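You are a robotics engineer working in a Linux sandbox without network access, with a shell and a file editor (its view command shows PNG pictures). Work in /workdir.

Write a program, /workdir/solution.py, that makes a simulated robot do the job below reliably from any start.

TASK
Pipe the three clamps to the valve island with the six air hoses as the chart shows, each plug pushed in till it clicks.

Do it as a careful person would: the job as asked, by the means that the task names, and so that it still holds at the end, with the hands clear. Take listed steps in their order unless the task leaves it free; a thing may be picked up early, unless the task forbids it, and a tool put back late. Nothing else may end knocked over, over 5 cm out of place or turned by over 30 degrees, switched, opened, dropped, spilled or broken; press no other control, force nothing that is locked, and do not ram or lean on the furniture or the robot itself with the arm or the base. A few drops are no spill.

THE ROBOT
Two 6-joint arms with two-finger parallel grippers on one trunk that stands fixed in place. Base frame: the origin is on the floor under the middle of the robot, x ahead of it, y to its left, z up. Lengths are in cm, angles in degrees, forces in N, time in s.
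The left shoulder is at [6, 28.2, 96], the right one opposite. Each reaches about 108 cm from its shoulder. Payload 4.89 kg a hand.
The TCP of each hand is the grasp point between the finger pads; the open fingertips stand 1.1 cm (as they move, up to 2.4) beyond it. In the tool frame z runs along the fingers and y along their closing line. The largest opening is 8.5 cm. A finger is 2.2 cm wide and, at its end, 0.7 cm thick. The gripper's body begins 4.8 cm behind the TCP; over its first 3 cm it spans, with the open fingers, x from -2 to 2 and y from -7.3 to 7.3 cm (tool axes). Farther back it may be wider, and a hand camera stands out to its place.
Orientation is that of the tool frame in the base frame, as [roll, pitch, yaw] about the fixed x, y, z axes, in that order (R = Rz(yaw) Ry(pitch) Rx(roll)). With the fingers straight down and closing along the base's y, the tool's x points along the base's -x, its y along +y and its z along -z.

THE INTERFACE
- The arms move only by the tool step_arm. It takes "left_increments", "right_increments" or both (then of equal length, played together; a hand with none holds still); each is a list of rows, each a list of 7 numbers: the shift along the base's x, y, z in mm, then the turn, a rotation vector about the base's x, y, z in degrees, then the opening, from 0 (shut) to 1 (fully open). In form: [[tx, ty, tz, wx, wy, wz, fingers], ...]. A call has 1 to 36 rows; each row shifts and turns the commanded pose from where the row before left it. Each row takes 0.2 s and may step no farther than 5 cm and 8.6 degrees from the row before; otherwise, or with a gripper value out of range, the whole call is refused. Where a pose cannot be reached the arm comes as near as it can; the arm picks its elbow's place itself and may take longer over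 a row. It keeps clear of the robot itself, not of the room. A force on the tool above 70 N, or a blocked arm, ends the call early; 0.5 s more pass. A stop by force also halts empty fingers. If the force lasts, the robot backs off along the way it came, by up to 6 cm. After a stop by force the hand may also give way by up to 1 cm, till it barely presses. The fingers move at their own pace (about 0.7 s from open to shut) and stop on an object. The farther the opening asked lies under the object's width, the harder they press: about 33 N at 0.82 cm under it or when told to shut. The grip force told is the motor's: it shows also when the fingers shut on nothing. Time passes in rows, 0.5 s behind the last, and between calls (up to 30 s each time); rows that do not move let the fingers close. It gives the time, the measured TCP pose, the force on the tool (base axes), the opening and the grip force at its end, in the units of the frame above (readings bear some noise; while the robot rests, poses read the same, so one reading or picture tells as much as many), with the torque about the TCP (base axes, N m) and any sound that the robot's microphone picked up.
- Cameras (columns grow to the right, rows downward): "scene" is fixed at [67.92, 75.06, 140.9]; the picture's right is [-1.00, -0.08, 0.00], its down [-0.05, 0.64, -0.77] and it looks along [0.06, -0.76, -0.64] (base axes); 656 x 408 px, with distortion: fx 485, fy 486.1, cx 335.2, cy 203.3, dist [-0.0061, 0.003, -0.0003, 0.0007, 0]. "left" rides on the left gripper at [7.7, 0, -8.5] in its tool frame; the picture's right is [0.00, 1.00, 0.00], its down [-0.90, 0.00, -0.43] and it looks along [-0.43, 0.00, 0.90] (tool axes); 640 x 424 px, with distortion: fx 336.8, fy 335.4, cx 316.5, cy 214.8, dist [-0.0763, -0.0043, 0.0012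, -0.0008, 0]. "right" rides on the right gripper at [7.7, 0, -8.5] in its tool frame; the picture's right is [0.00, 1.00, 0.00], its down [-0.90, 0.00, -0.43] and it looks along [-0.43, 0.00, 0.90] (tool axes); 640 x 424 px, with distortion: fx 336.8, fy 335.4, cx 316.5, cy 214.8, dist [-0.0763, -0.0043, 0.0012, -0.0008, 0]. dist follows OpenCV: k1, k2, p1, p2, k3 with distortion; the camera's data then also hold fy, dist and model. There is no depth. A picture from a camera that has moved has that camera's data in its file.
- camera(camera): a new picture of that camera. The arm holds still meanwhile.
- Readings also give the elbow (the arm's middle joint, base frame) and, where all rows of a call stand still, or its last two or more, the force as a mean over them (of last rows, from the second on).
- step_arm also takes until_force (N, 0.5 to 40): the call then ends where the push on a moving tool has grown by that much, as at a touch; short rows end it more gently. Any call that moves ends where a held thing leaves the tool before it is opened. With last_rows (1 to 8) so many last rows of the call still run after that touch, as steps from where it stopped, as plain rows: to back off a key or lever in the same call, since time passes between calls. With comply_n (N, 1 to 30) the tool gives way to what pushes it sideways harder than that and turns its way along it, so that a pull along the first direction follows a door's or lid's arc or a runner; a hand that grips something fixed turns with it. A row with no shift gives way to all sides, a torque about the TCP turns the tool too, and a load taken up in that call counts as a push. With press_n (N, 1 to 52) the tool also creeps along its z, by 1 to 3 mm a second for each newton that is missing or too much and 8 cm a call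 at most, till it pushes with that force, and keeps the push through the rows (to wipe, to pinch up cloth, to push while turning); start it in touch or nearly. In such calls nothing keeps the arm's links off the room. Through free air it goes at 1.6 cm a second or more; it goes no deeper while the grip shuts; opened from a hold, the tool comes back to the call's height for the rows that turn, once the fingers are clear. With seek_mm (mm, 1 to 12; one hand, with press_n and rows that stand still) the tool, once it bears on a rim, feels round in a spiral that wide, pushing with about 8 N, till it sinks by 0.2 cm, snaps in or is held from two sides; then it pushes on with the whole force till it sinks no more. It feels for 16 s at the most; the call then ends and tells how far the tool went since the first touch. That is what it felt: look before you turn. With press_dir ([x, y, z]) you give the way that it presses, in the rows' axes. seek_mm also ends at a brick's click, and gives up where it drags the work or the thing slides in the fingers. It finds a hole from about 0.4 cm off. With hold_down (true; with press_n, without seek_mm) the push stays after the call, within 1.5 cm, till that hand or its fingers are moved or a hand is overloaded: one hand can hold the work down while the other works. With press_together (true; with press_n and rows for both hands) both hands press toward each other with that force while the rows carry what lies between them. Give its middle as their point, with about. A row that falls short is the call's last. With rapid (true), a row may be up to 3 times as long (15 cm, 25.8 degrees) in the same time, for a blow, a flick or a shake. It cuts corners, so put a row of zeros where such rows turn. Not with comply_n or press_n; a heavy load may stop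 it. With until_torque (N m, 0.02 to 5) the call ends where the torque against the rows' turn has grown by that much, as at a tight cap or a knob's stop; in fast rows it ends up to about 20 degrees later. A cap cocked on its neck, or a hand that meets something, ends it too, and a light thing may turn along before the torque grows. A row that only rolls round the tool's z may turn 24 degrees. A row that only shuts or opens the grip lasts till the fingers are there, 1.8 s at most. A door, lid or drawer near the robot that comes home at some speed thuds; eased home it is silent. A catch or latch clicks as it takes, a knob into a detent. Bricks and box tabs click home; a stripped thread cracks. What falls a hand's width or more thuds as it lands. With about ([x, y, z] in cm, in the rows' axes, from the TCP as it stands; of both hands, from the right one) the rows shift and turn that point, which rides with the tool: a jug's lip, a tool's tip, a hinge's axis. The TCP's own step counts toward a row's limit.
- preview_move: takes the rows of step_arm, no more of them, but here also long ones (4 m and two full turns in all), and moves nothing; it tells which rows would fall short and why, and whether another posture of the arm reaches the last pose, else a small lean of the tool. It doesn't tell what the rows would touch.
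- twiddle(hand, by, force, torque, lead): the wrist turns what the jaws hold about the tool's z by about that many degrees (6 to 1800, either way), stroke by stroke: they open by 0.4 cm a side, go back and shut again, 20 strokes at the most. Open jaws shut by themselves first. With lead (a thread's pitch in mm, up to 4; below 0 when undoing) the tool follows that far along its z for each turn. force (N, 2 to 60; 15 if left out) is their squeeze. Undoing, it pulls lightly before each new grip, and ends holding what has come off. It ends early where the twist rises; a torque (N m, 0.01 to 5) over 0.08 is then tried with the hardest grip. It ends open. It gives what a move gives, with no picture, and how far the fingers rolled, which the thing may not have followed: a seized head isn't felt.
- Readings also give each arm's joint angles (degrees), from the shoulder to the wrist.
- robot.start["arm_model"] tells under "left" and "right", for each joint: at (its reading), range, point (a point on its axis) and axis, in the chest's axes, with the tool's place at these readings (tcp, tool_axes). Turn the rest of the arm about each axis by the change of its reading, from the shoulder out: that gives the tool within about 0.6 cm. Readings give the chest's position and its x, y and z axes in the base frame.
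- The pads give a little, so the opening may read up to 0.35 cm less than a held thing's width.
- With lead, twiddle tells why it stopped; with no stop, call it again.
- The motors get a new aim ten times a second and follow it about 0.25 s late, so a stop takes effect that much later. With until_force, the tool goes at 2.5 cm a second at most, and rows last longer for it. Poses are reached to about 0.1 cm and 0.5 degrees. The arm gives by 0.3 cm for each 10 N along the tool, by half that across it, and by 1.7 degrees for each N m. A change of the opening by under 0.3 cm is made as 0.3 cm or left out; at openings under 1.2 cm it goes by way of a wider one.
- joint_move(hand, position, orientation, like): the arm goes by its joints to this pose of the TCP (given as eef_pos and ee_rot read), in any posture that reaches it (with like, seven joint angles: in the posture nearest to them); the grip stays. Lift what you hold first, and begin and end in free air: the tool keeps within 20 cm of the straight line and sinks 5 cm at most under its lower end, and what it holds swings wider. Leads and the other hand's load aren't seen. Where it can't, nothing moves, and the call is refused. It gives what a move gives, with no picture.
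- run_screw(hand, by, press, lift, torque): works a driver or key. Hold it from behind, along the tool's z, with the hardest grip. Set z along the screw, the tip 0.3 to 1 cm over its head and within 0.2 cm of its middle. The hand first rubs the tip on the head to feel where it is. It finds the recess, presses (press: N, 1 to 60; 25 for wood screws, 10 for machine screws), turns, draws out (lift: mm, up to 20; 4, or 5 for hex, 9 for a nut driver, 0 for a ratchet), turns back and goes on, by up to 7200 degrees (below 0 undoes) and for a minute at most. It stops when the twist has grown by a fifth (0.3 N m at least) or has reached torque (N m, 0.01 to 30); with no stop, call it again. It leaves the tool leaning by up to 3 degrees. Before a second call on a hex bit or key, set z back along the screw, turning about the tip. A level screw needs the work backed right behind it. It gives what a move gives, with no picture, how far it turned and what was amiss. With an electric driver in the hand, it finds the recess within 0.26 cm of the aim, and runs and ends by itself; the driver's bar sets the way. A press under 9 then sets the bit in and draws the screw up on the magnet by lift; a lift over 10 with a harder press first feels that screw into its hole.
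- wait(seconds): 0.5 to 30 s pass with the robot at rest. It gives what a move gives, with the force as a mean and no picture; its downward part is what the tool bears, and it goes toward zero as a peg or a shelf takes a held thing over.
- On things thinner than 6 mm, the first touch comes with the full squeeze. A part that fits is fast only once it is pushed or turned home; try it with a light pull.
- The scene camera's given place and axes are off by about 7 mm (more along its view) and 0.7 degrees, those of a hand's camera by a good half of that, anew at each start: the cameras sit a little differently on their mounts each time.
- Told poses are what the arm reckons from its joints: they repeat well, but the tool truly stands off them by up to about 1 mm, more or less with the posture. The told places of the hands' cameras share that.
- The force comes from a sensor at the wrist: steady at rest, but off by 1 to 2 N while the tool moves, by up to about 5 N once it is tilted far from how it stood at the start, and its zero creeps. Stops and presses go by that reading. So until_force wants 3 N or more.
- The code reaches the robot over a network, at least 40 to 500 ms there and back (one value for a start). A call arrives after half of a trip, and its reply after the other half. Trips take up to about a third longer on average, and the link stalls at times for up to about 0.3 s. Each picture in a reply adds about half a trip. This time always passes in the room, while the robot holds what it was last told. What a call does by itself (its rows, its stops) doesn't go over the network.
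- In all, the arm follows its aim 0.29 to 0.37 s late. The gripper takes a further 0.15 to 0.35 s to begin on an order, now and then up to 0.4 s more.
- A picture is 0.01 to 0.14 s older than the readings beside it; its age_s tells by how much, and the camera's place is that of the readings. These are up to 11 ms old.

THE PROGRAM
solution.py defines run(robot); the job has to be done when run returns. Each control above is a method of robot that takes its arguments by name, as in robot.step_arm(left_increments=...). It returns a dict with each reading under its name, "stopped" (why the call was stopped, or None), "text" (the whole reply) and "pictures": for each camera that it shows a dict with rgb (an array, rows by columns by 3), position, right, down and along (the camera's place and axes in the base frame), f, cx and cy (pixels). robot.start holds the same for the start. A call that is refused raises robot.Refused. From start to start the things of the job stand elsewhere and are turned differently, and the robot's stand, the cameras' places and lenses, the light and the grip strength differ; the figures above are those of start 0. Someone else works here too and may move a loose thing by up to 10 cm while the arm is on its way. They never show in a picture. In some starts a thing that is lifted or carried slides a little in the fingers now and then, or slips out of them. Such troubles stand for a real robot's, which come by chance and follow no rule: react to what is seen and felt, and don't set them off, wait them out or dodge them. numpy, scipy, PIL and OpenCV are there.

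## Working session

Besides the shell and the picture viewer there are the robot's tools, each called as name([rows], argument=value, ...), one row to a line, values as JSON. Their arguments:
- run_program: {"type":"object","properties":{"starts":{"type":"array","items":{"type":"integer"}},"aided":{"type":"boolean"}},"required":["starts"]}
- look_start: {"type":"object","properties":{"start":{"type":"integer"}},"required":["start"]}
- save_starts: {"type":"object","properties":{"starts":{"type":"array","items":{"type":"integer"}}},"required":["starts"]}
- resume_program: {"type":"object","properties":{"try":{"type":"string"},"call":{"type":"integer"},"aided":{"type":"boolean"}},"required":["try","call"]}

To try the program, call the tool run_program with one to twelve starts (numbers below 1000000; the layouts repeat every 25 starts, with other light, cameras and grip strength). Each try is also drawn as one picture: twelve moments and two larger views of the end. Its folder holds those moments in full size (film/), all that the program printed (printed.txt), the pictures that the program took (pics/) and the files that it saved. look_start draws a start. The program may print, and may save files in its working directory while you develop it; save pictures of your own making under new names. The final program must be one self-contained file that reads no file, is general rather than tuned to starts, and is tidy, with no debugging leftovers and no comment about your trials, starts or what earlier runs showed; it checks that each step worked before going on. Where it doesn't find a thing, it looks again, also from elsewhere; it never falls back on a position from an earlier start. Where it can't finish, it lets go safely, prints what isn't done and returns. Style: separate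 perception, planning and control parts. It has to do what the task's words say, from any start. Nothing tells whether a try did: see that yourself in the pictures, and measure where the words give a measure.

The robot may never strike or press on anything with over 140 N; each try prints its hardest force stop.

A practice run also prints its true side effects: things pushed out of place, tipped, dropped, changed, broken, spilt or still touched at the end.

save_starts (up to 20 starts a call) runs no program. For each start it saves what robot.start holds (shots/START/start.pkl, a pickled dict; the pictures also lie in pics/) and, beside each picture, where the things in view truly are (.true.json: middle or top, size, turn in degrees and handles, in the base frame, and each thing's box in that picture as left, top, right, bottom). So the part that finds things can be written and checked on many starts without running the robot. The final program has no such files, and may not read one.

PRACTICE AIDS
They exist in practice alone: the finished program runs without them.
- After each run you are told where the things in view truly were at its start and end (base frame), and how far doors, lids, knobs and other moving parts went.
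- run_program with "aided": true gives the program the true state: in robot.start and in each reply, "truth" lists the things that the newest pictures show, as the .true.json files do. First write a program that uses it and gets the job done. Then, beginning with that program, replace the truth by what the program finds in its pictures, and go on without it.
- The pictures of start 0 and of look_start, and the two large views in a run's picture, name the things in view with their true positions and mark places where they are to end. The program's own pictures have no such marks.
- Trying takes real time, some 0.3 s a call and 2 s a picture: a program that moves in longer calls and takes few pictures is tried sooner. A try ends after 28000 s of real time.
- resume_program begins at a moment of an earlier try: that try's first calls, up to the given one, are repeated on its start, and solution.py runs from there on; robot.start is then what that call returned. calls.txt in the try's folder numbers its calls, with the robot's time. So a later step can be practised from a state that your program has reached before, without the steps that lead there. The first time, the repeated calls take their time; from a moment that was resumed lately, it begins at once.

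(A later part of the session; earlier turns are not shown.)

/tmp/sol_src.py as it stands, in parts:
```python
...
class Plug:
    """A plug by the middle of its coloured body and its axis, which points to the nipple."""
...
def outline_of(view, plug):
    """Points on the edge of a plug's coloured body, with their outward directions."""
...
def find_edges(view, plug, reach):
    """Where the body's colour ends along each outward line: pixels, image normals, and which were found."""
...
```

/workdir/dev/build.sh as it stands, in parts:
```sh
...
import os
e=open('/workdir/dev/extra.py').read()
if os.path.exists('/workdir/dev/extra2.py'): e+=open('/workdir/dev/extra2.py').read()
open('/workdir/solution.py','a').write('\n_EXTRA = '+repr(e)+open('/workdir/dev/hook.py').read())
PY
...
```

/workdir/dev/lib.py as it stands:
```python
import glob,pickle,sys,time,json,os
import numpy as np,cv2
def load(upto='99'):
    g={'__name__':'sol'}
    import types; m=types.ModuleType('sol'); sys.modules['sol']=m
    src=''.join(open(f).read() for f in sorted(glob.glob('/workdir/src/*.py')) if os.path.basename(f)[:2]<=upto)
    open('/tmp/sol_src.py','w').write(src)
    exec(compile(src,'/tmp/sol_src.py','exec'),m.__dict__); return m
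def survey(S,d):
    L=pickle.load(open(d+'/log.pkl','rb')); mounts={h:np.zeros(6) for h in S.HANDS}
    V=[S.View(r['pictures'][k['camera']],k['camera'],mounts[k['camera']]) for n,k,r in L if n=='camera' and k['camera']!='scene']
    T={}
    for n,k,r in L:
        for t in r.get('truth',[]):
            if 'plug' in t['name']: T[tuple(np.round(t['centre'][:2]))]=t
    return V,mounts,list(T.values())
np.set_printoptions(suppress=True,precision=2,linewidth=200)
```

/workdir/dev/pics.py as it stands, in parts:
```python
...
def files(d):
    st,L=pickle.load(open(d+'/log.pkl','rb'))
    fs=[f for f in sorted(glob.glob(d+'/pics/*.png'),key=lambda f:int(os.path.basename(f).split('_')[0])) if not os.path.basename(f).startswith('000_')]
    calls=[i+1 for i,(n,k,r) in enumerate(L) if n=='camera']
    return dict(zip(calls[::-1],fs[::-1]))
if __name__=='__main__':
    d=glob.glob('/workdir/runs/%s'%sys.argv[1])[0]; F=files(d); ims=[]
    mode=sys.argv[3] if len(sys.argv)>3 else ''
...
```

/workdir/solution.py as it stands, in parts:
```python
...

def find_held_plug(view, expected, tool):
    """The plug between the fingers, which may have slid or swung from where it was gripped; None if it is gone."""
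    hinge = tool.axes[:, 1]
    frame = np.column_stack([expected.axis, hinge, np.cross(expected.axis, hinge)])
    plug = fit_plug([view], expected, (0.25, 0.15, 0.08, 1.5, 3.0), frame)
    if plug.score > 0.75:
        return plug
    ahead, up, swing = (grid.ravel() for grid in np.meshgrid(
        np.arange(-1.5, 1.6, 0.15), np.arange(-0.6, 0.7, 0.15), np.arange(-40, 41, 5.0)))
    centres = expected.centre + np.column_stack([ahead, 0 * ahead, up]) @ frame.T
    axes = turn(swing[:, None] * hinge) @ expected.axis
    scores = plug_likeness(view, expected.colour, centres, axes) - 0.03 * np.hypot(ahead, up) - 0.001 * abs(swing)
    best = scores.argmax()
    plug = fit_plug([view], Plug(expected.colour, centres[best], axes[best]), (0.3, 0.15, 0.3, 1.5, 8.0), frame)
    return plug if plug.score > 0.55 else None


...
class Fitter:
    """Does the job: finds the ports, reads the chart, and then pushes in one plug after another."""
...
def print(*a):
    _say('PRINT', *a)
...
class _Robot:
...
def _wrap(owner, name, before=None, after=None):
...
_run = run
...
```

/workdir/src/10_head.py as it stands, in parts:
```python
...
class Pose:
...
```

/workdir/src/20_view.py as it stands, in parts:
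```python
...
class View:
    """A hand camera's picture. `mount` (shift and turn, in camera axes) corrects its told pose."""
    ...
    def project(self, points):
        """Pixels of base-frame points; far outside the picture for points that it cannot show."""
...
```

View /workdir/v/a.png

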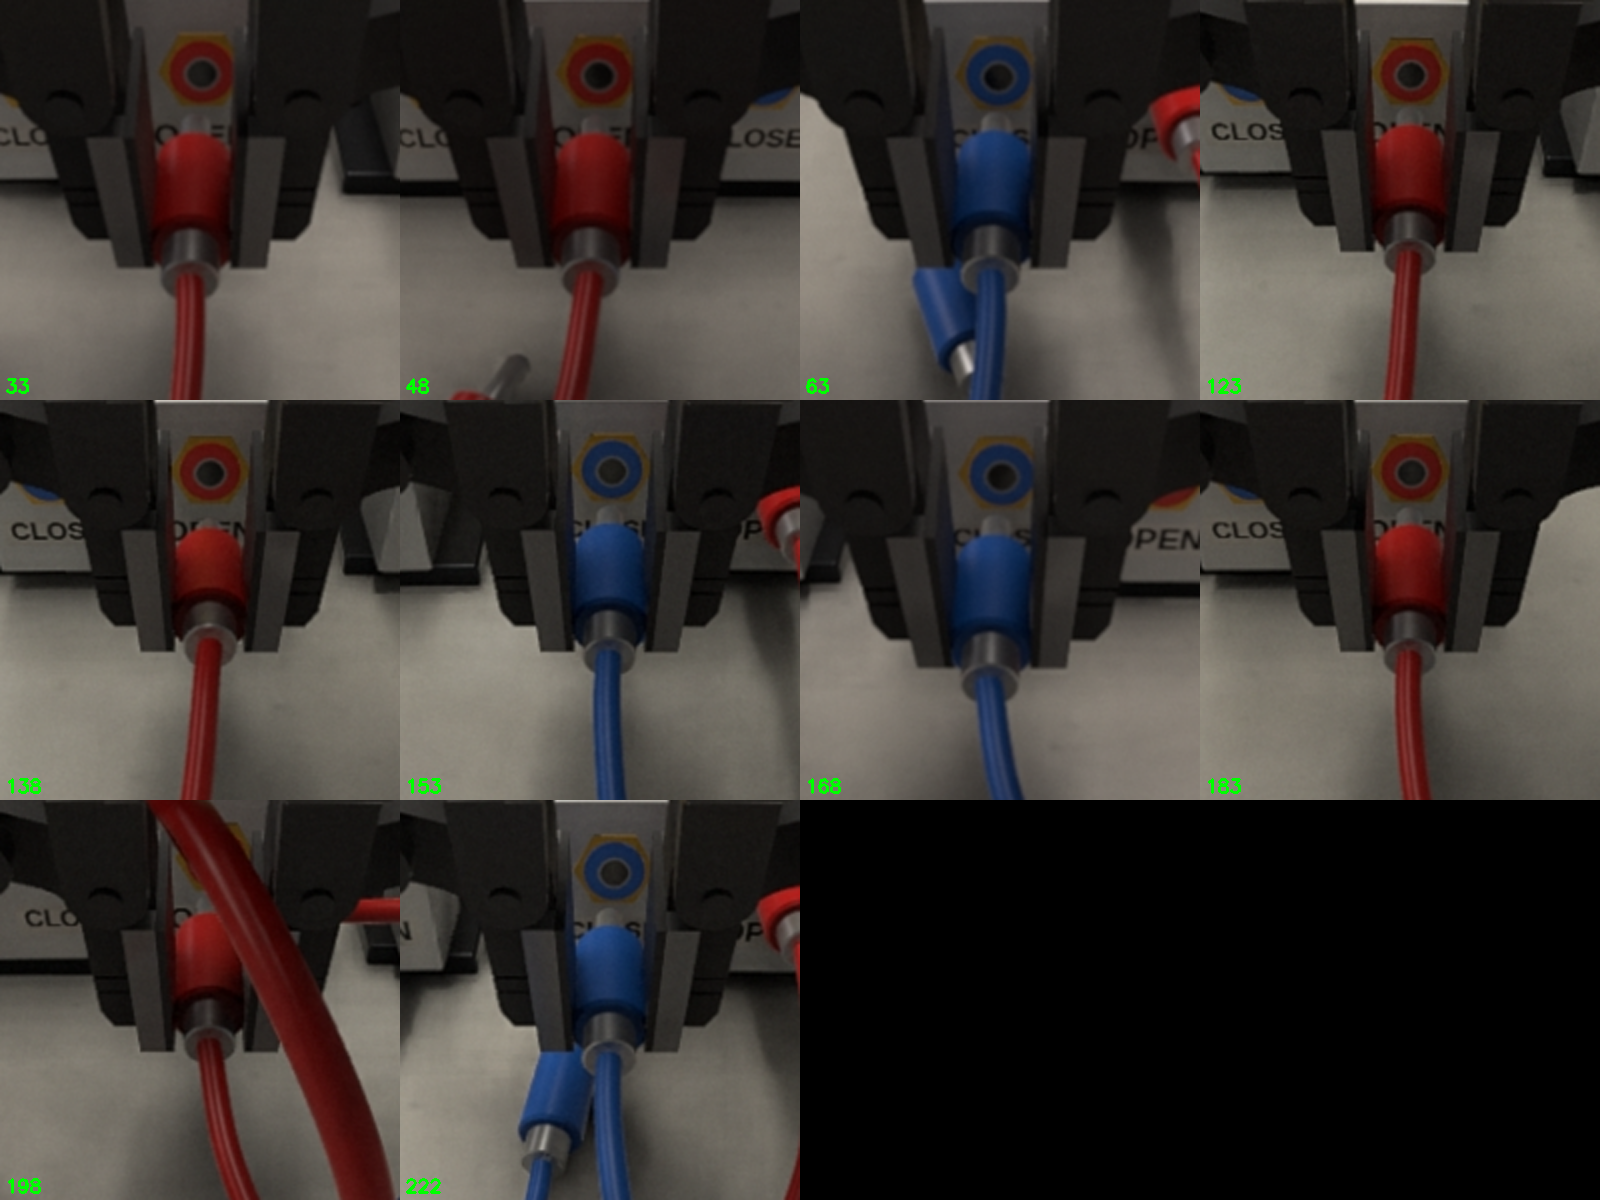

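```bash
cd /workdir && python3 dev/pics.py 009_start3 33,48,74,89,104,140,164,188,212,274,312 h && cp v/a.png v/b.png && python3 dev/pics.py 009_start5 36,137,198,213 h && python3 -c "
import cv2,numpy as np
a=cv2.imread('/workdir/v/b.png'); b=cv2.imread('/workdir/v/a.png'); a[800:,1200:]=b[:,800:1200]; cv2.imwrite('/workdir/v/a.png',a)"; sed -n '/#97 /,/#110 /p' runs/009_start3/log.txt | cut -c1-220; sed -n '/#175 /,/#203 /p' runs/009_start5/log.txt | grep -v SURVEY| grep -v "cam\|lr n" | cut -c1-200
```

```text
  #97 cam right
SURVEY 2b(81,-34,h29,0.97) 3b(78,-30,h30,0.92) 4b(81,24,h-20,0.92) 5b(82,29,h-19,0.87) 6r(80,-19,h-11,0.91) 7r(86,-1,h-2,0.99) 8r(79,-24,h-11,0.94) 9r(80,9,h-17,0.60) 10r(82,13,h-17,0.85) || 2-3 v12 m46 4-5 v12 m46 6-8 v
JOB 7 r(86.01 -0.78 74.71 h-2 p-0.0 s0.99) -> port 9 [ 88.69 -20.6   78.  ]
  #98 t196(6) lr n8     
  #99 cam right
  inspect r(86.06 -0.78 74.71 h-1 p-0.0 s1.00)
  pick right 15.0 [85.18 -0.76 76.71] open 2.7 w 1.5 clutter 0.00
  #100 t200(3) r n4  [85.26 -0.66 78.94] [-180.    15.1  178.8] F[-0.1, -0.5, -0.6] o2.71/0   
  #101 t202(3) r n8 {'until_force': 4} [85.13 -0.73 76.7 ] [-180.    15.1  178.8] F[0.8, 0.0, -0.3] o2.71/0   
  #102 t204(2) r n1  [85.13 -0.73 76.69] [-180.    15.1  178.8] F[1.1, -0.4, -0.1] o1.47/36   
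  #103 t209(14) r n18  [ 82.76 -20.68  79.99] [-180.    14.9  179.8] F[1.4, -0.3, 0.0] o1.47/36   
  #104 cam right
  held r(83.57 -20.59 78.12 h-3 p-16.2 s0.58) [-0.12  0.09  0.12]
  ring [-0.   -0.   -0.05]
  #105 t211(6) r n3  [ 84.03 -20.75  79.53] [-179.8   31.2 -177.5] F[-0.5, 0.2, -0.3] o1.47/36   
  #106 t214(10) r n21 {'until_force': 4} [ 84.63 -20.73  79.58] [-179.8   31.2 -177.5] F[-0.1, 0.1, -0.9] o1.47/36  stopped in row 10 (right hand): the force on the tool changed by as much as was asked; the commanded pos
  #107 t217(12) r n3 {'press_n': 24, 'seek_mm': 4} [ 85.4  -20.79  79.68] [-179.2   29.3 -177.7] F[-2.7, 0.2, 0.8] o1.47/35  stopped in row 3 (right hand): it sank and bears again, or is held from two sides; the commande
PRINT Trying again: the plug did not click
  #108 t219(3) r n1  [ 85.4  -20.79  79.68] [-179.2   29.3 -177.7] F[-0.2, 0.3, -0.8] o2.55/0   
  #109 t221(2) r n5  [ 85.41 -20.79  89.97] [-179.2   29.3 -177.7] F[0.1, 0.0, -0.7] o2.55/0   
  #110 t224(4) lr n8     
JOB 10 r(72.85 18.51 74.65 h-27 p-0.0 s0.78) -> port 5 [78.54  9.08 77.99]
  inspect r(72.85 18.52 74.65 h-26 p-0.0 s0.95)
  pick left 15.0 [71.65 19.1  76.66] open 2.2 w 1.5 clutter 0.01
  #178 t311(3) l n5  [71.64 19.14 78.99] [-179.9   15.1  153.9] F[1.5, -0.2, 1.8] o2.16/0   
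  #179 t313(6) l n8 {'until_force': 4} [71.74 19.14 77.34] [-180.    15.2  153.9] F[0.4, 0.6, 2.5] o2.20/0  stopped in row 8 (left hand): the force on the tool changed by as much as was asked; the com
PRINT Trying again: something lies under the fingers
  #180 t315(3) l n6  [71.59 19.12 89.77] [179.9  15.1 153.9] F[-0.1, -0.2, -0.5] o2.16/0   
JOB 10 r(72.85 18.50 74.65 h-28 p-0.0 s0.76) -> port 5 [78.54  9.08 77.99]
  inspect r(72.83 18.55 74.65 h-26 p-0.0 s0.94)
  pick left 15.0 [71.77 19.41 76.66] open 2.7 w 1.5 clutter 0.02
  #186 t326(3) l n5  [71.76 19.36 78.93] [180.   14.9 153.3] F[1.1, 0.5, 1.0] o2.75/0   
  #187 t328(6) l n8 {'until_force': 4} [71.83 19.42 77.33] [-179.9   15.   153.8] F[0.1, 1.2, 1.9] o2.75/0  stopped in row 8 (left hand): the force on the tool changed by as much as was asked; the com
PRINT Trying again: something lies under the fingers
  #188 t330(3) l n6  [71.76 19.45 89.89] [-180.    14.9  153.8] F[0.3, 1.0, -0.3] o2.75/0   
JOB 10 r(72.91 18.50 74.65 h-27 p-0.0 s0.77) -> port 5 [78.54  9.08 77.99]
  inspect r(72.83 18.58 74.65 h-26 p-0.0 s0.93)
  pick left 15.0 [71.63 19.17 76.66] open 2.2 w 1.5 clutter 0.07
  #194 t341(4) l n5  [71.66 19.2  78.8 ] [-179.7   15.1  153.7] F[0.3, 0.5, 0.0] o2.16/0   
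  #195 t344(5) l n8 {'until_force': 4} [71.68 19.23 76.66] [-179.9   14.7  153.7] F[0.5, 0.8, 1.9] o2.16/0   
  #196 t345(4) l n1  [71.64 19.22 76.63] [179.7  15.  153.5] F[-0.3, 0.3, 2.3] o1.47/34   
  #197 t348(10) l n13  [72.22  9.09 79.94] [-179.8   15.  -179.9] F[0.4, 0.0, -0.6] o1.47/34   
  held r(74.29 9.20 77.72 h-2 p-17.6 s0.62) [ 0.72  0.12 -0.24]
  ring [-0.    0.04 -0.01]
  #199 t350(4) l n3  [72.64  8.91 79.47] [-179.8   32.2 -178.1] F[0.9, -0.3, -0.8] o1.47/34   
  #200 t355(11) l n20 {'until_force': 4} [73.96  8.86 79.35] [-179.7   32.8 -178. ] F[0.7, -0.5, -1.7] o1.47/34  stopped in row 20 (left hand): the force on the tool changed by as much as was asked; t
  #201 t359(13) l n3 {'press_n': 24, 'seek_mm': 4} [75.38  8.88 79.42] [-179.9   30.  -178.2] F[-1.5, 0.5, -1.8] o1.47/34 snap stopped in row 3 (left hand): it sank and bears again, or is held from tw
  #202 t360(3) l n1  [75.38  8.88 79.43] [-179.9   30.  -178.2] F[0.7, -0.3, -1.0] o2.55/0   
  #203 t362(2) l n5  [75.37  8.89 89.78] [-179.9   29.9 -178.2] F[1.3, 0.6, -1.3] o2.55/0   
```

View /workdir/v/a.png

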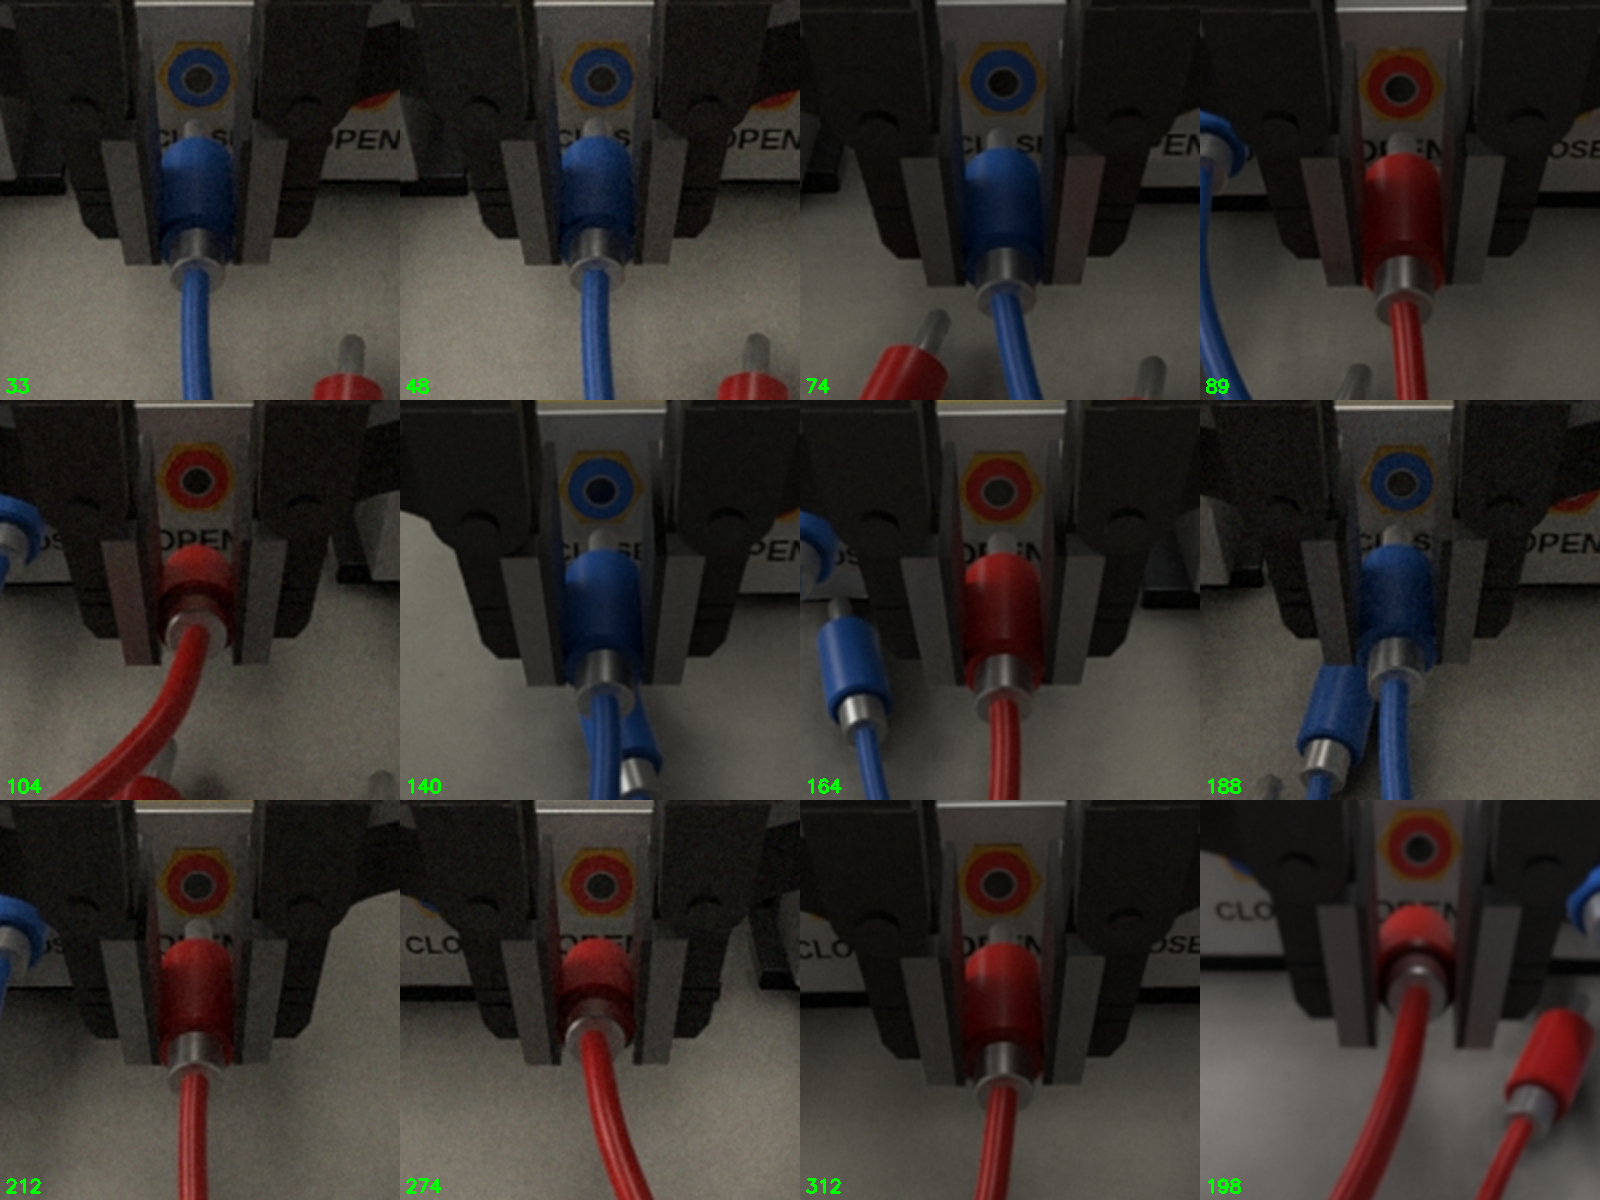

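```bash
cd /workdir && python3 dev/pics.py 009_start5 100,124,177,58,98,174,236,145,296
```

```text
(no output)
```

View /workdir/v/a.png

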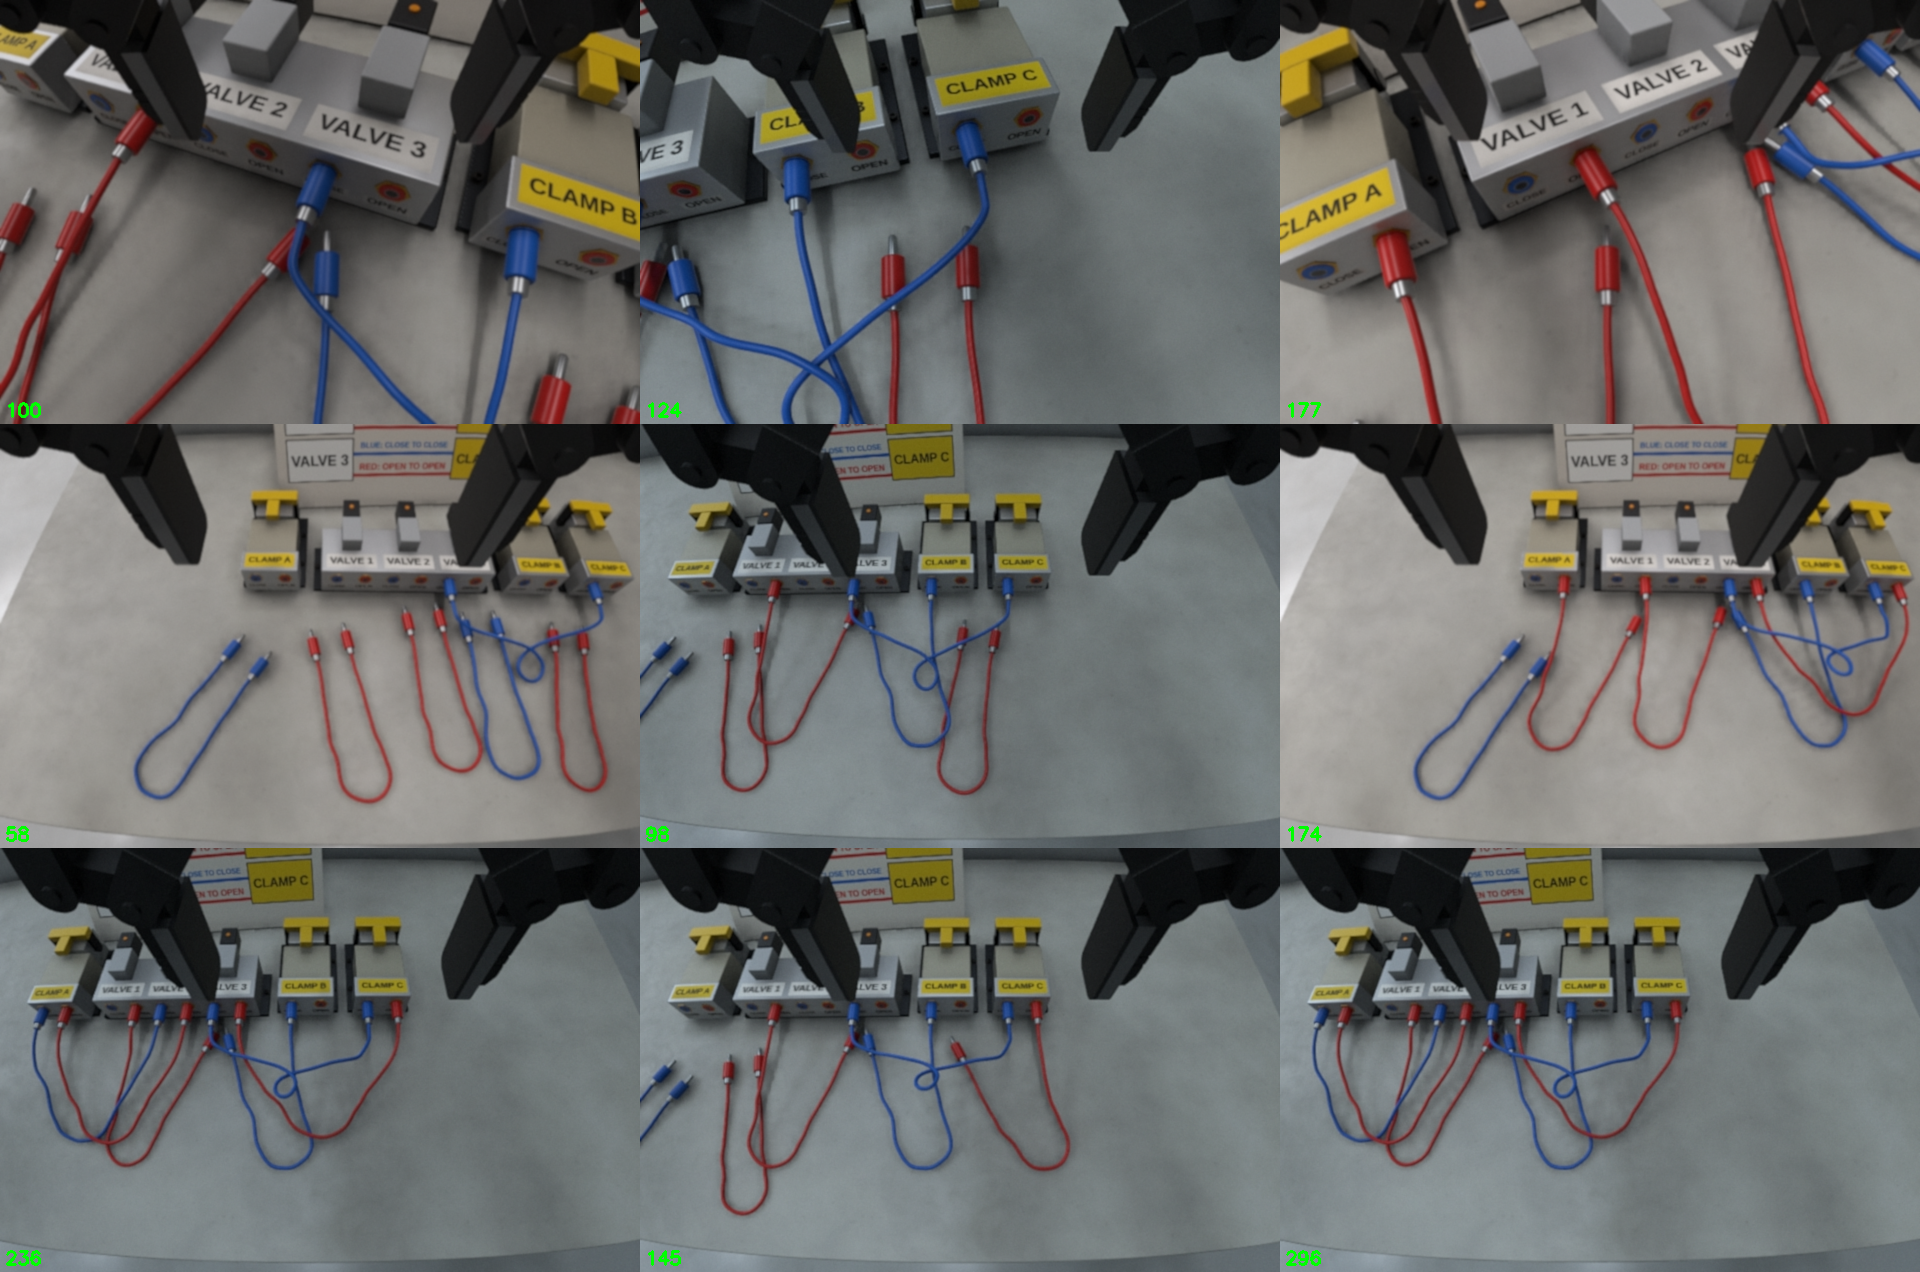

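```bash
cd /workdir && cat > dev/replay.py <<'EOF'
# offline replay of a run with that run's own program (or the current one)
import sys,types,pickle,glob,numpy as np,cv2,os
sys.path.insert(0,'/workdir/dev')
from pics import files
class End(BaseException): pass
class Fake:
    class Refused(Exception): pass
    def __init__(s,d,upto=None):
        s.start,s.L=pickle.load(open(d+'/log.pkl','rb')); s.F=files(d); s.i=0; s.upto=upto or len(s.L)
    def __getattr__(s,name):
        def call(**k):
            if s.i>=s.upto: raise End
            n,kk,r=s.L[s.i]; s.i+=1
            if n!=name: print('DIVERGED at',s.i); raise End
            r=dict(r)
            if n=='camera': r['pictures']={c:dict(p,rgb=cv2.imread(s.F[s.i])[...,::-1].copy()) for c,p in r['pictures'].items()}
            return r
        return call
def module(path,name='old'):
    m=types.ModuleType(name); sys.modules[name]=m
    exec(compile(open(path).read(),path,'exec'),m.__dict__); return m
def replay(run,setup=None,upto=None,path=None,live=False):
    d=glob.glob('/workdir/runs/'+run)[0]; m=module(path or d+'/solution.py'); f=Fake(d,upto)
    m._LIVE=live; box={}
    init=m.Fitter.__init__
    def cap(self,r): init(self,r); box['f']=self
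    m.Fitter.__init__=cap
    if setup: setup(m,f)
    try: m._run(m._Robot(f))
    except End: pass
    return m,box['f']
def raw(v):
    return (dict(rgb=v.rgb,position=v.told_position,right=v.told_axes[:,0],down=v.told_axes[:,1],along=v.told_axes[:,2],f=v.focal[0],fy=v.focal[1],cx=v.centre[0],cy=v.centre[1],dist=v.distortion),v.hand,v.mount.copy())
EOF
cat > dev/cap_held.py <<'EOF'
from replay import *
out=[]
for run in sys.argv[2:]:
  for d in sorted(glob.glob('/workdir/runs/'+run)):
    def setup(m,f):
        m._wrap(m.__dict__,'find_held_plug',before=lambda v,e,t:out.append((d[14:],f.i,raw(v),(e.colour,e.centre,e.axis),(t.position,t.axes))))
    replay(d[14:],setup)
pickle.dump(out,open('/workdir/dev/%s.pkl'%sys.argv[1],'wb')); print(len(out))
EOF
cd dev && time python3 cap_held.py held009 '009_*'
```

```text
31
real	4m24.753s
user	4m24.010s
sys	0m0.924s
```

```bash
cd /workdir/dev && cat > t4.py <<'EOF'
from lib import *
S=load()
H=pickle.load(open('held009.pkl','rb')); R=[]; ims=[]
for run,n,rv,e,t in H:
    v=S.View(*rv); p=S.Plug(*e); tool=S.Pose(*t)
    px,nr,f=S.find_edges(v,p,0.4); pts,_=S.outline_of(v,p)
    err=((px-v.project(pts))*nr).sum(1); err[~f]=np.nan
    print(run[-7:],n,v.hand[0],p.colour[0],'sideA',np.round(err[:7],1),'sideB',np.round(err[7:14],1),'rear',np.round(err[14:19],1),'front',np.round(err[19:],1))
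EOF
python3 t4.py | cut -c1-215
```

```text
_start0 33 l r sideA [1.9 3.6 4.7 5.7 6.1 5.5 5.6] sideB [-5.7 -5.2 -4.7 -4.2 -3.  -2.5 -1.3] rear [-3.8 -3.1 -2.1 -0.4  1.9] front [ 1.4 -0.4 -1.1 -1.3 -3. ]
_start0 48 l r sideA [1.4 3.9 5.5 7.2 8.4 9.  9.2] sideB [-5.1 -4.2 -3.8 -3.8 -3.2 -2.9 -1.6] rear [-5.8 -5.  -4.1 -2.5 -1. ] front [ 2.6  1.   0.4  0.  -1.5]
_start0 63 l b sideA [1.  2.7 4.2 4.8 4.9 4.9 5.3] sideB [ nan -5.3 -5.5 -4.9 -3.1 -1.7 -1.4] rear [-6.6 -5.8 -5.2 -4.1 -3.6] front [3.1 1.9 1.3 0.9 0.6]
_start0 123 r r sideA [0.5 0.1 2.2 2.8 3.4 4.6 5.1] sideB [-5.  -3.1 -1.6 -0.8 -0.2  0.5 -0. ] rear [-6.  -5.5 -4.9 -3.9 -2.7] front [ 3.   1.1  0.8  0.6 -0.1]
_start0 138 r r sideA [-0.1  0.5  1.5  2.8  3.3  4.3  4.7] sideB [-4.9 -3.5 -1.2 -0.2 -0.8 -1.2 -1.1] rear [-8.5 -8.  -7.5 -6.6 -5.9] front [-0.5 -2.  -2.4 -3.  -3.6]
_start0 153 r b sideA [-0.4  1.3  2.6  3.1  4.   4.   4.7] sideB [-4.3 -2.3 -0.6 -0.6 -0.6 -0.8 -0.7] rear [-2.1 -1.7 -1.3 -0.3  0.9] front [-1.1 -2.  -2.4 -2.5 -2.6]
_start0 168 l b sideA [2.  3.6 5.2 6.  6.2 5.9 6.1] sideB [-4.8 -4.3 -4.5 -4.3 -3.4 -2.6 -1.6] rear [-2.3 -1.7 -0.6  1.3  3. ] front [ 0.5 -1.3 -1.8 -2.4 -3.1]
_start0 183 r r sideA [-0.3 -1.6  1.7  2.4  3.2  3.7  4.6] sideB [-6.5 -2.2 -1.  -0.4  0.1 -0.4 -0.4] rear [-2.7 -2.3 -1.9 -1.  -1. ] front [-0.3 -1.5 -1.6 -2.3 -2.8]
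_start0 198 r r sideA [nan 2.2 2.8 4.1 4.2 4.9 5.6] sideB [-5.4 -4.2 -3.2 -3.   nan  nan  nan] rear [-0.7 -0.   0.5  1.6  4. ] front [-0.2 -1.7 -1.7  nan  nan]
_start0 222 r b sideA [0.1 0.4 2.3 2.7 3.9 4.6 5.1] sideB [-4.7 -2.6 -1.4 -0.7 -0.3 -0.5 -0.5] rear [-1.  -0.4  0.2  1.1  2.1] front [-1.4 -2.8 -3.2 -3.5 -4. ]
_start3 33 r b sideA [0.5 1.3 2.7 3.5 4.9 4.4 5.1] sideB [-5.5 -3.3 -2.1 -1.6 -2.4 -1.9 -2.3] rear [-2.2 -2.3 -1.9 -0.7  3.9] front [ 0.1 -1.  -1.4 -2.  -2.4]
_start3 48 r b sideA [0.7 1.6 2.4 3.4 4.  4.3 4.9] sideB [-5.4 -3.1 -2.6 -1.4 -2.  -2.2 -2. ] rear [-3.2 -3.1 -2.4 -0.6  1.9] front [ 1.4 -0.4 -0.8 -1.6 -2.1]
_start3 74 l b sideA [-2.9 -1.  -0.2  1.   2.3  2.7  3.1] sideB [-1.7 -0.4  1.   1.9  1.4  0.5  0.6] rear [ 1.4 -0.4 -1.3 -1.3 -0.3] front [-1.4 -2.  -1.8 -1.7 -1.2]
_start3 89 l r sideA [0.3 0.8 1.8 2.7 3.2 2.2 2.7] sideB [-1.8 -1.9 -1.6 -0.2  0.4 -0.6 -0.4] rear [-0.1 -0.2 -0.4  0.9  2.1] front [-1.5 -2.7 -2.8 -3.  -2.4]
_start3 104 r r sideA [-0.5  2.5  4.   4.   5.4  6.   6.9] sideB [-4.4 -2.  -2.2 -1.7  0.3  0.9  0.1] rear [ nan  nan  nan  nan -8.8] front [-4.2 -4.6 -4.7 -6.2 -8.7]
_start3 140 l b sideA [-2.3 -1.5 -0.2  1.5  2.2  2.7  3.6] sideB [-2.  -1.2 -0.3  0.  -0.7 -0.6 -0.4] rear [-0.5 -2.1 -3.  -2.5 -1. ] front [-0.8 -1.3 -1.  -1.1 -0.2]
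_start3 164 l r sideA [-1.4 -0.8  1.   2.3  2.8  3.3  3.7] sideB [-2.3 -1.7 -0.6 -0.8 -1.1 -1.1 -1.1] rear [-1.6 -2.  -2.4 -1.1 -0. ] front [ 0.5 -1.7 -1.6 -1.8 -1.1]
_start3 188 r b sideA [1.5 1.5 2.7 3.1 3.6 3.  3.5] sideB [-2.9 -2.6 -2.6 -2.1 -2.1 -1.6 -2.2] rear [-0.5 -0.   0.8  2.4  3.6] front [-0.6 -2.7 -3.2 -3.4 -4.2]
_start3 212 r r sideA [-0.3  1.3  2.1  2.7  3.5  3.1  3.5] sideB [-3.2 -2.7 -2.4 -1.  -1.9 -1.7 -1.9] rear [-1.4 -0.9 -0.6  1.4  3.1] front [-0.2 -1.8 -2.3 -2.5 -2.6]
_start3 274 r r sideA [-9.4  1.6  2.1  4.1  5.5  6.1  6.7] sideB [ nan -2.7 -2.9 -2.4 -1.2 -0.5 -1.8] rear [ nan  nan  nan -9.8 -6.7] front [ 0.1  0.1 -1.2 -1.9 -4.1]
_start3 312 l r sideA [-1.7 -0.3  1.1  2.2  3.1  3.6  4. ] sideB [-2.4 -1.6 -0.7 -0.6 -0.9 -1.2 -1. ] rear [-1.9 -2.5 -2.5 -1.7  0.2] front [-0.5 -1.9 -2.  -2.1 -1.4]
_start5 36 r b sideA [-2.3 -2.6  0.8  1.4  2.1  2.6  3. ] sideB [-4.  -1.1 -0.   1.5  2.   0.9  1.5] rear [-4.  -3.7 -3.5 -2.9 -2. ] front [ 0.7 -0.2 -0.1  0.  -0. ]
_start5 51 r b sideA [ nan -1.8  1.4  1.8  2.4  2.8  3.2] sideB [-2.5 -0.8  0.3  0.1 -0.2 -0.3  0.1] rear [-3.8 -3.1 -2.8 -2.  -0.5] front [ 0.5 -0.6 -0.8 -0.4 -0.8]
_start5 66 l r sideA [1.  2.8 3.3 4.2 4.4 4.4 4.3] sideB [-4.5 -3.4 -2.  -2.  -2.  -2.  -1.9] rear [-1.9 -1.  -0.2  1.9  4.2] front [ 0.4 -1.5 -2.1 -2.5 -3.8]
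_start5 90 r b sideA [-1.9 -0.9  1.6  1.8  2.6  2.7  3.2] sideB [-2.8 -0.9 -0.4  1.1  1.8  1.1  1. ] rear [-2.1 -1.7 -1.2 -0.2  1.3] front [-0.1 -1.3 -1.2 -1.3 -0.8]
_start5 137 r r sideA [-4.6 -0.2  0.8  1.5  1.9  2.6  2.9] sideB [-5.  -0.3 -0.3 -0.5 -0.7 -0.4 -1. ] rear [-1.3 -0.8 -0.4  0.4  1.2] front [-1.7 -3.  -3.2 -3.3 -2.8]
_start5 152 r r sideA [ nan -1.   1.3  1.6  2.1  2.3  2.8] sideB [-4.  -1.1 -0.5  0.5  0.3  0.   0.3] rear [-3.3 -2.9 -2.6 -2.2 -2. ] front [ 1.  -0.7 -1.  -1.1 -1.4]
_start5 167 l r sideA [0.8 2.3 2.6 3.4 3.9 4.  4.1] sideB [-4.1 -3.3 -3.  -2.6 -2.6 -2.5 -2.2] rear [-0.7 -0.6 -0.1  1.7  4. ] front [-0.1 -2.3 -2.2 -2.5 -2.9]
_start5 198 l r sideA [-9.1  2.3  4.1  5.3  5.7  5.9  5.9] sideB [ nan  nan -5.9 -2.8 -1.6 -1.3 -4. ] rear [ nan  nan  nan  nan -9.9] front [-1.2 -2.3 -3.6 -5.4 -7.3]
_start5 213 l b sideA [1.3 2.  3.2 4.1 4.8 5.1 5.2] sideB [-5.8 -4.8 -4.4 -4.  -3.8 -3.4 -2.5] rear [-5.5 -4.9 -4.1 -2.2  3.2] front [ 3.   1.5  1.2  0.3 -0.4]
_start5 228 l b sideA [0.  2.5 3.6 4.4 4.8 4.8 5. ] sideB [-4.9 -3.1 -1.8 -1.3 -1.3 -1.4 -1.4] rear [-3.9 -3.5 -2.5 -0.6  1.8] front [ 0.8 -0.6 -1.2 -1.5 -2.9]
```

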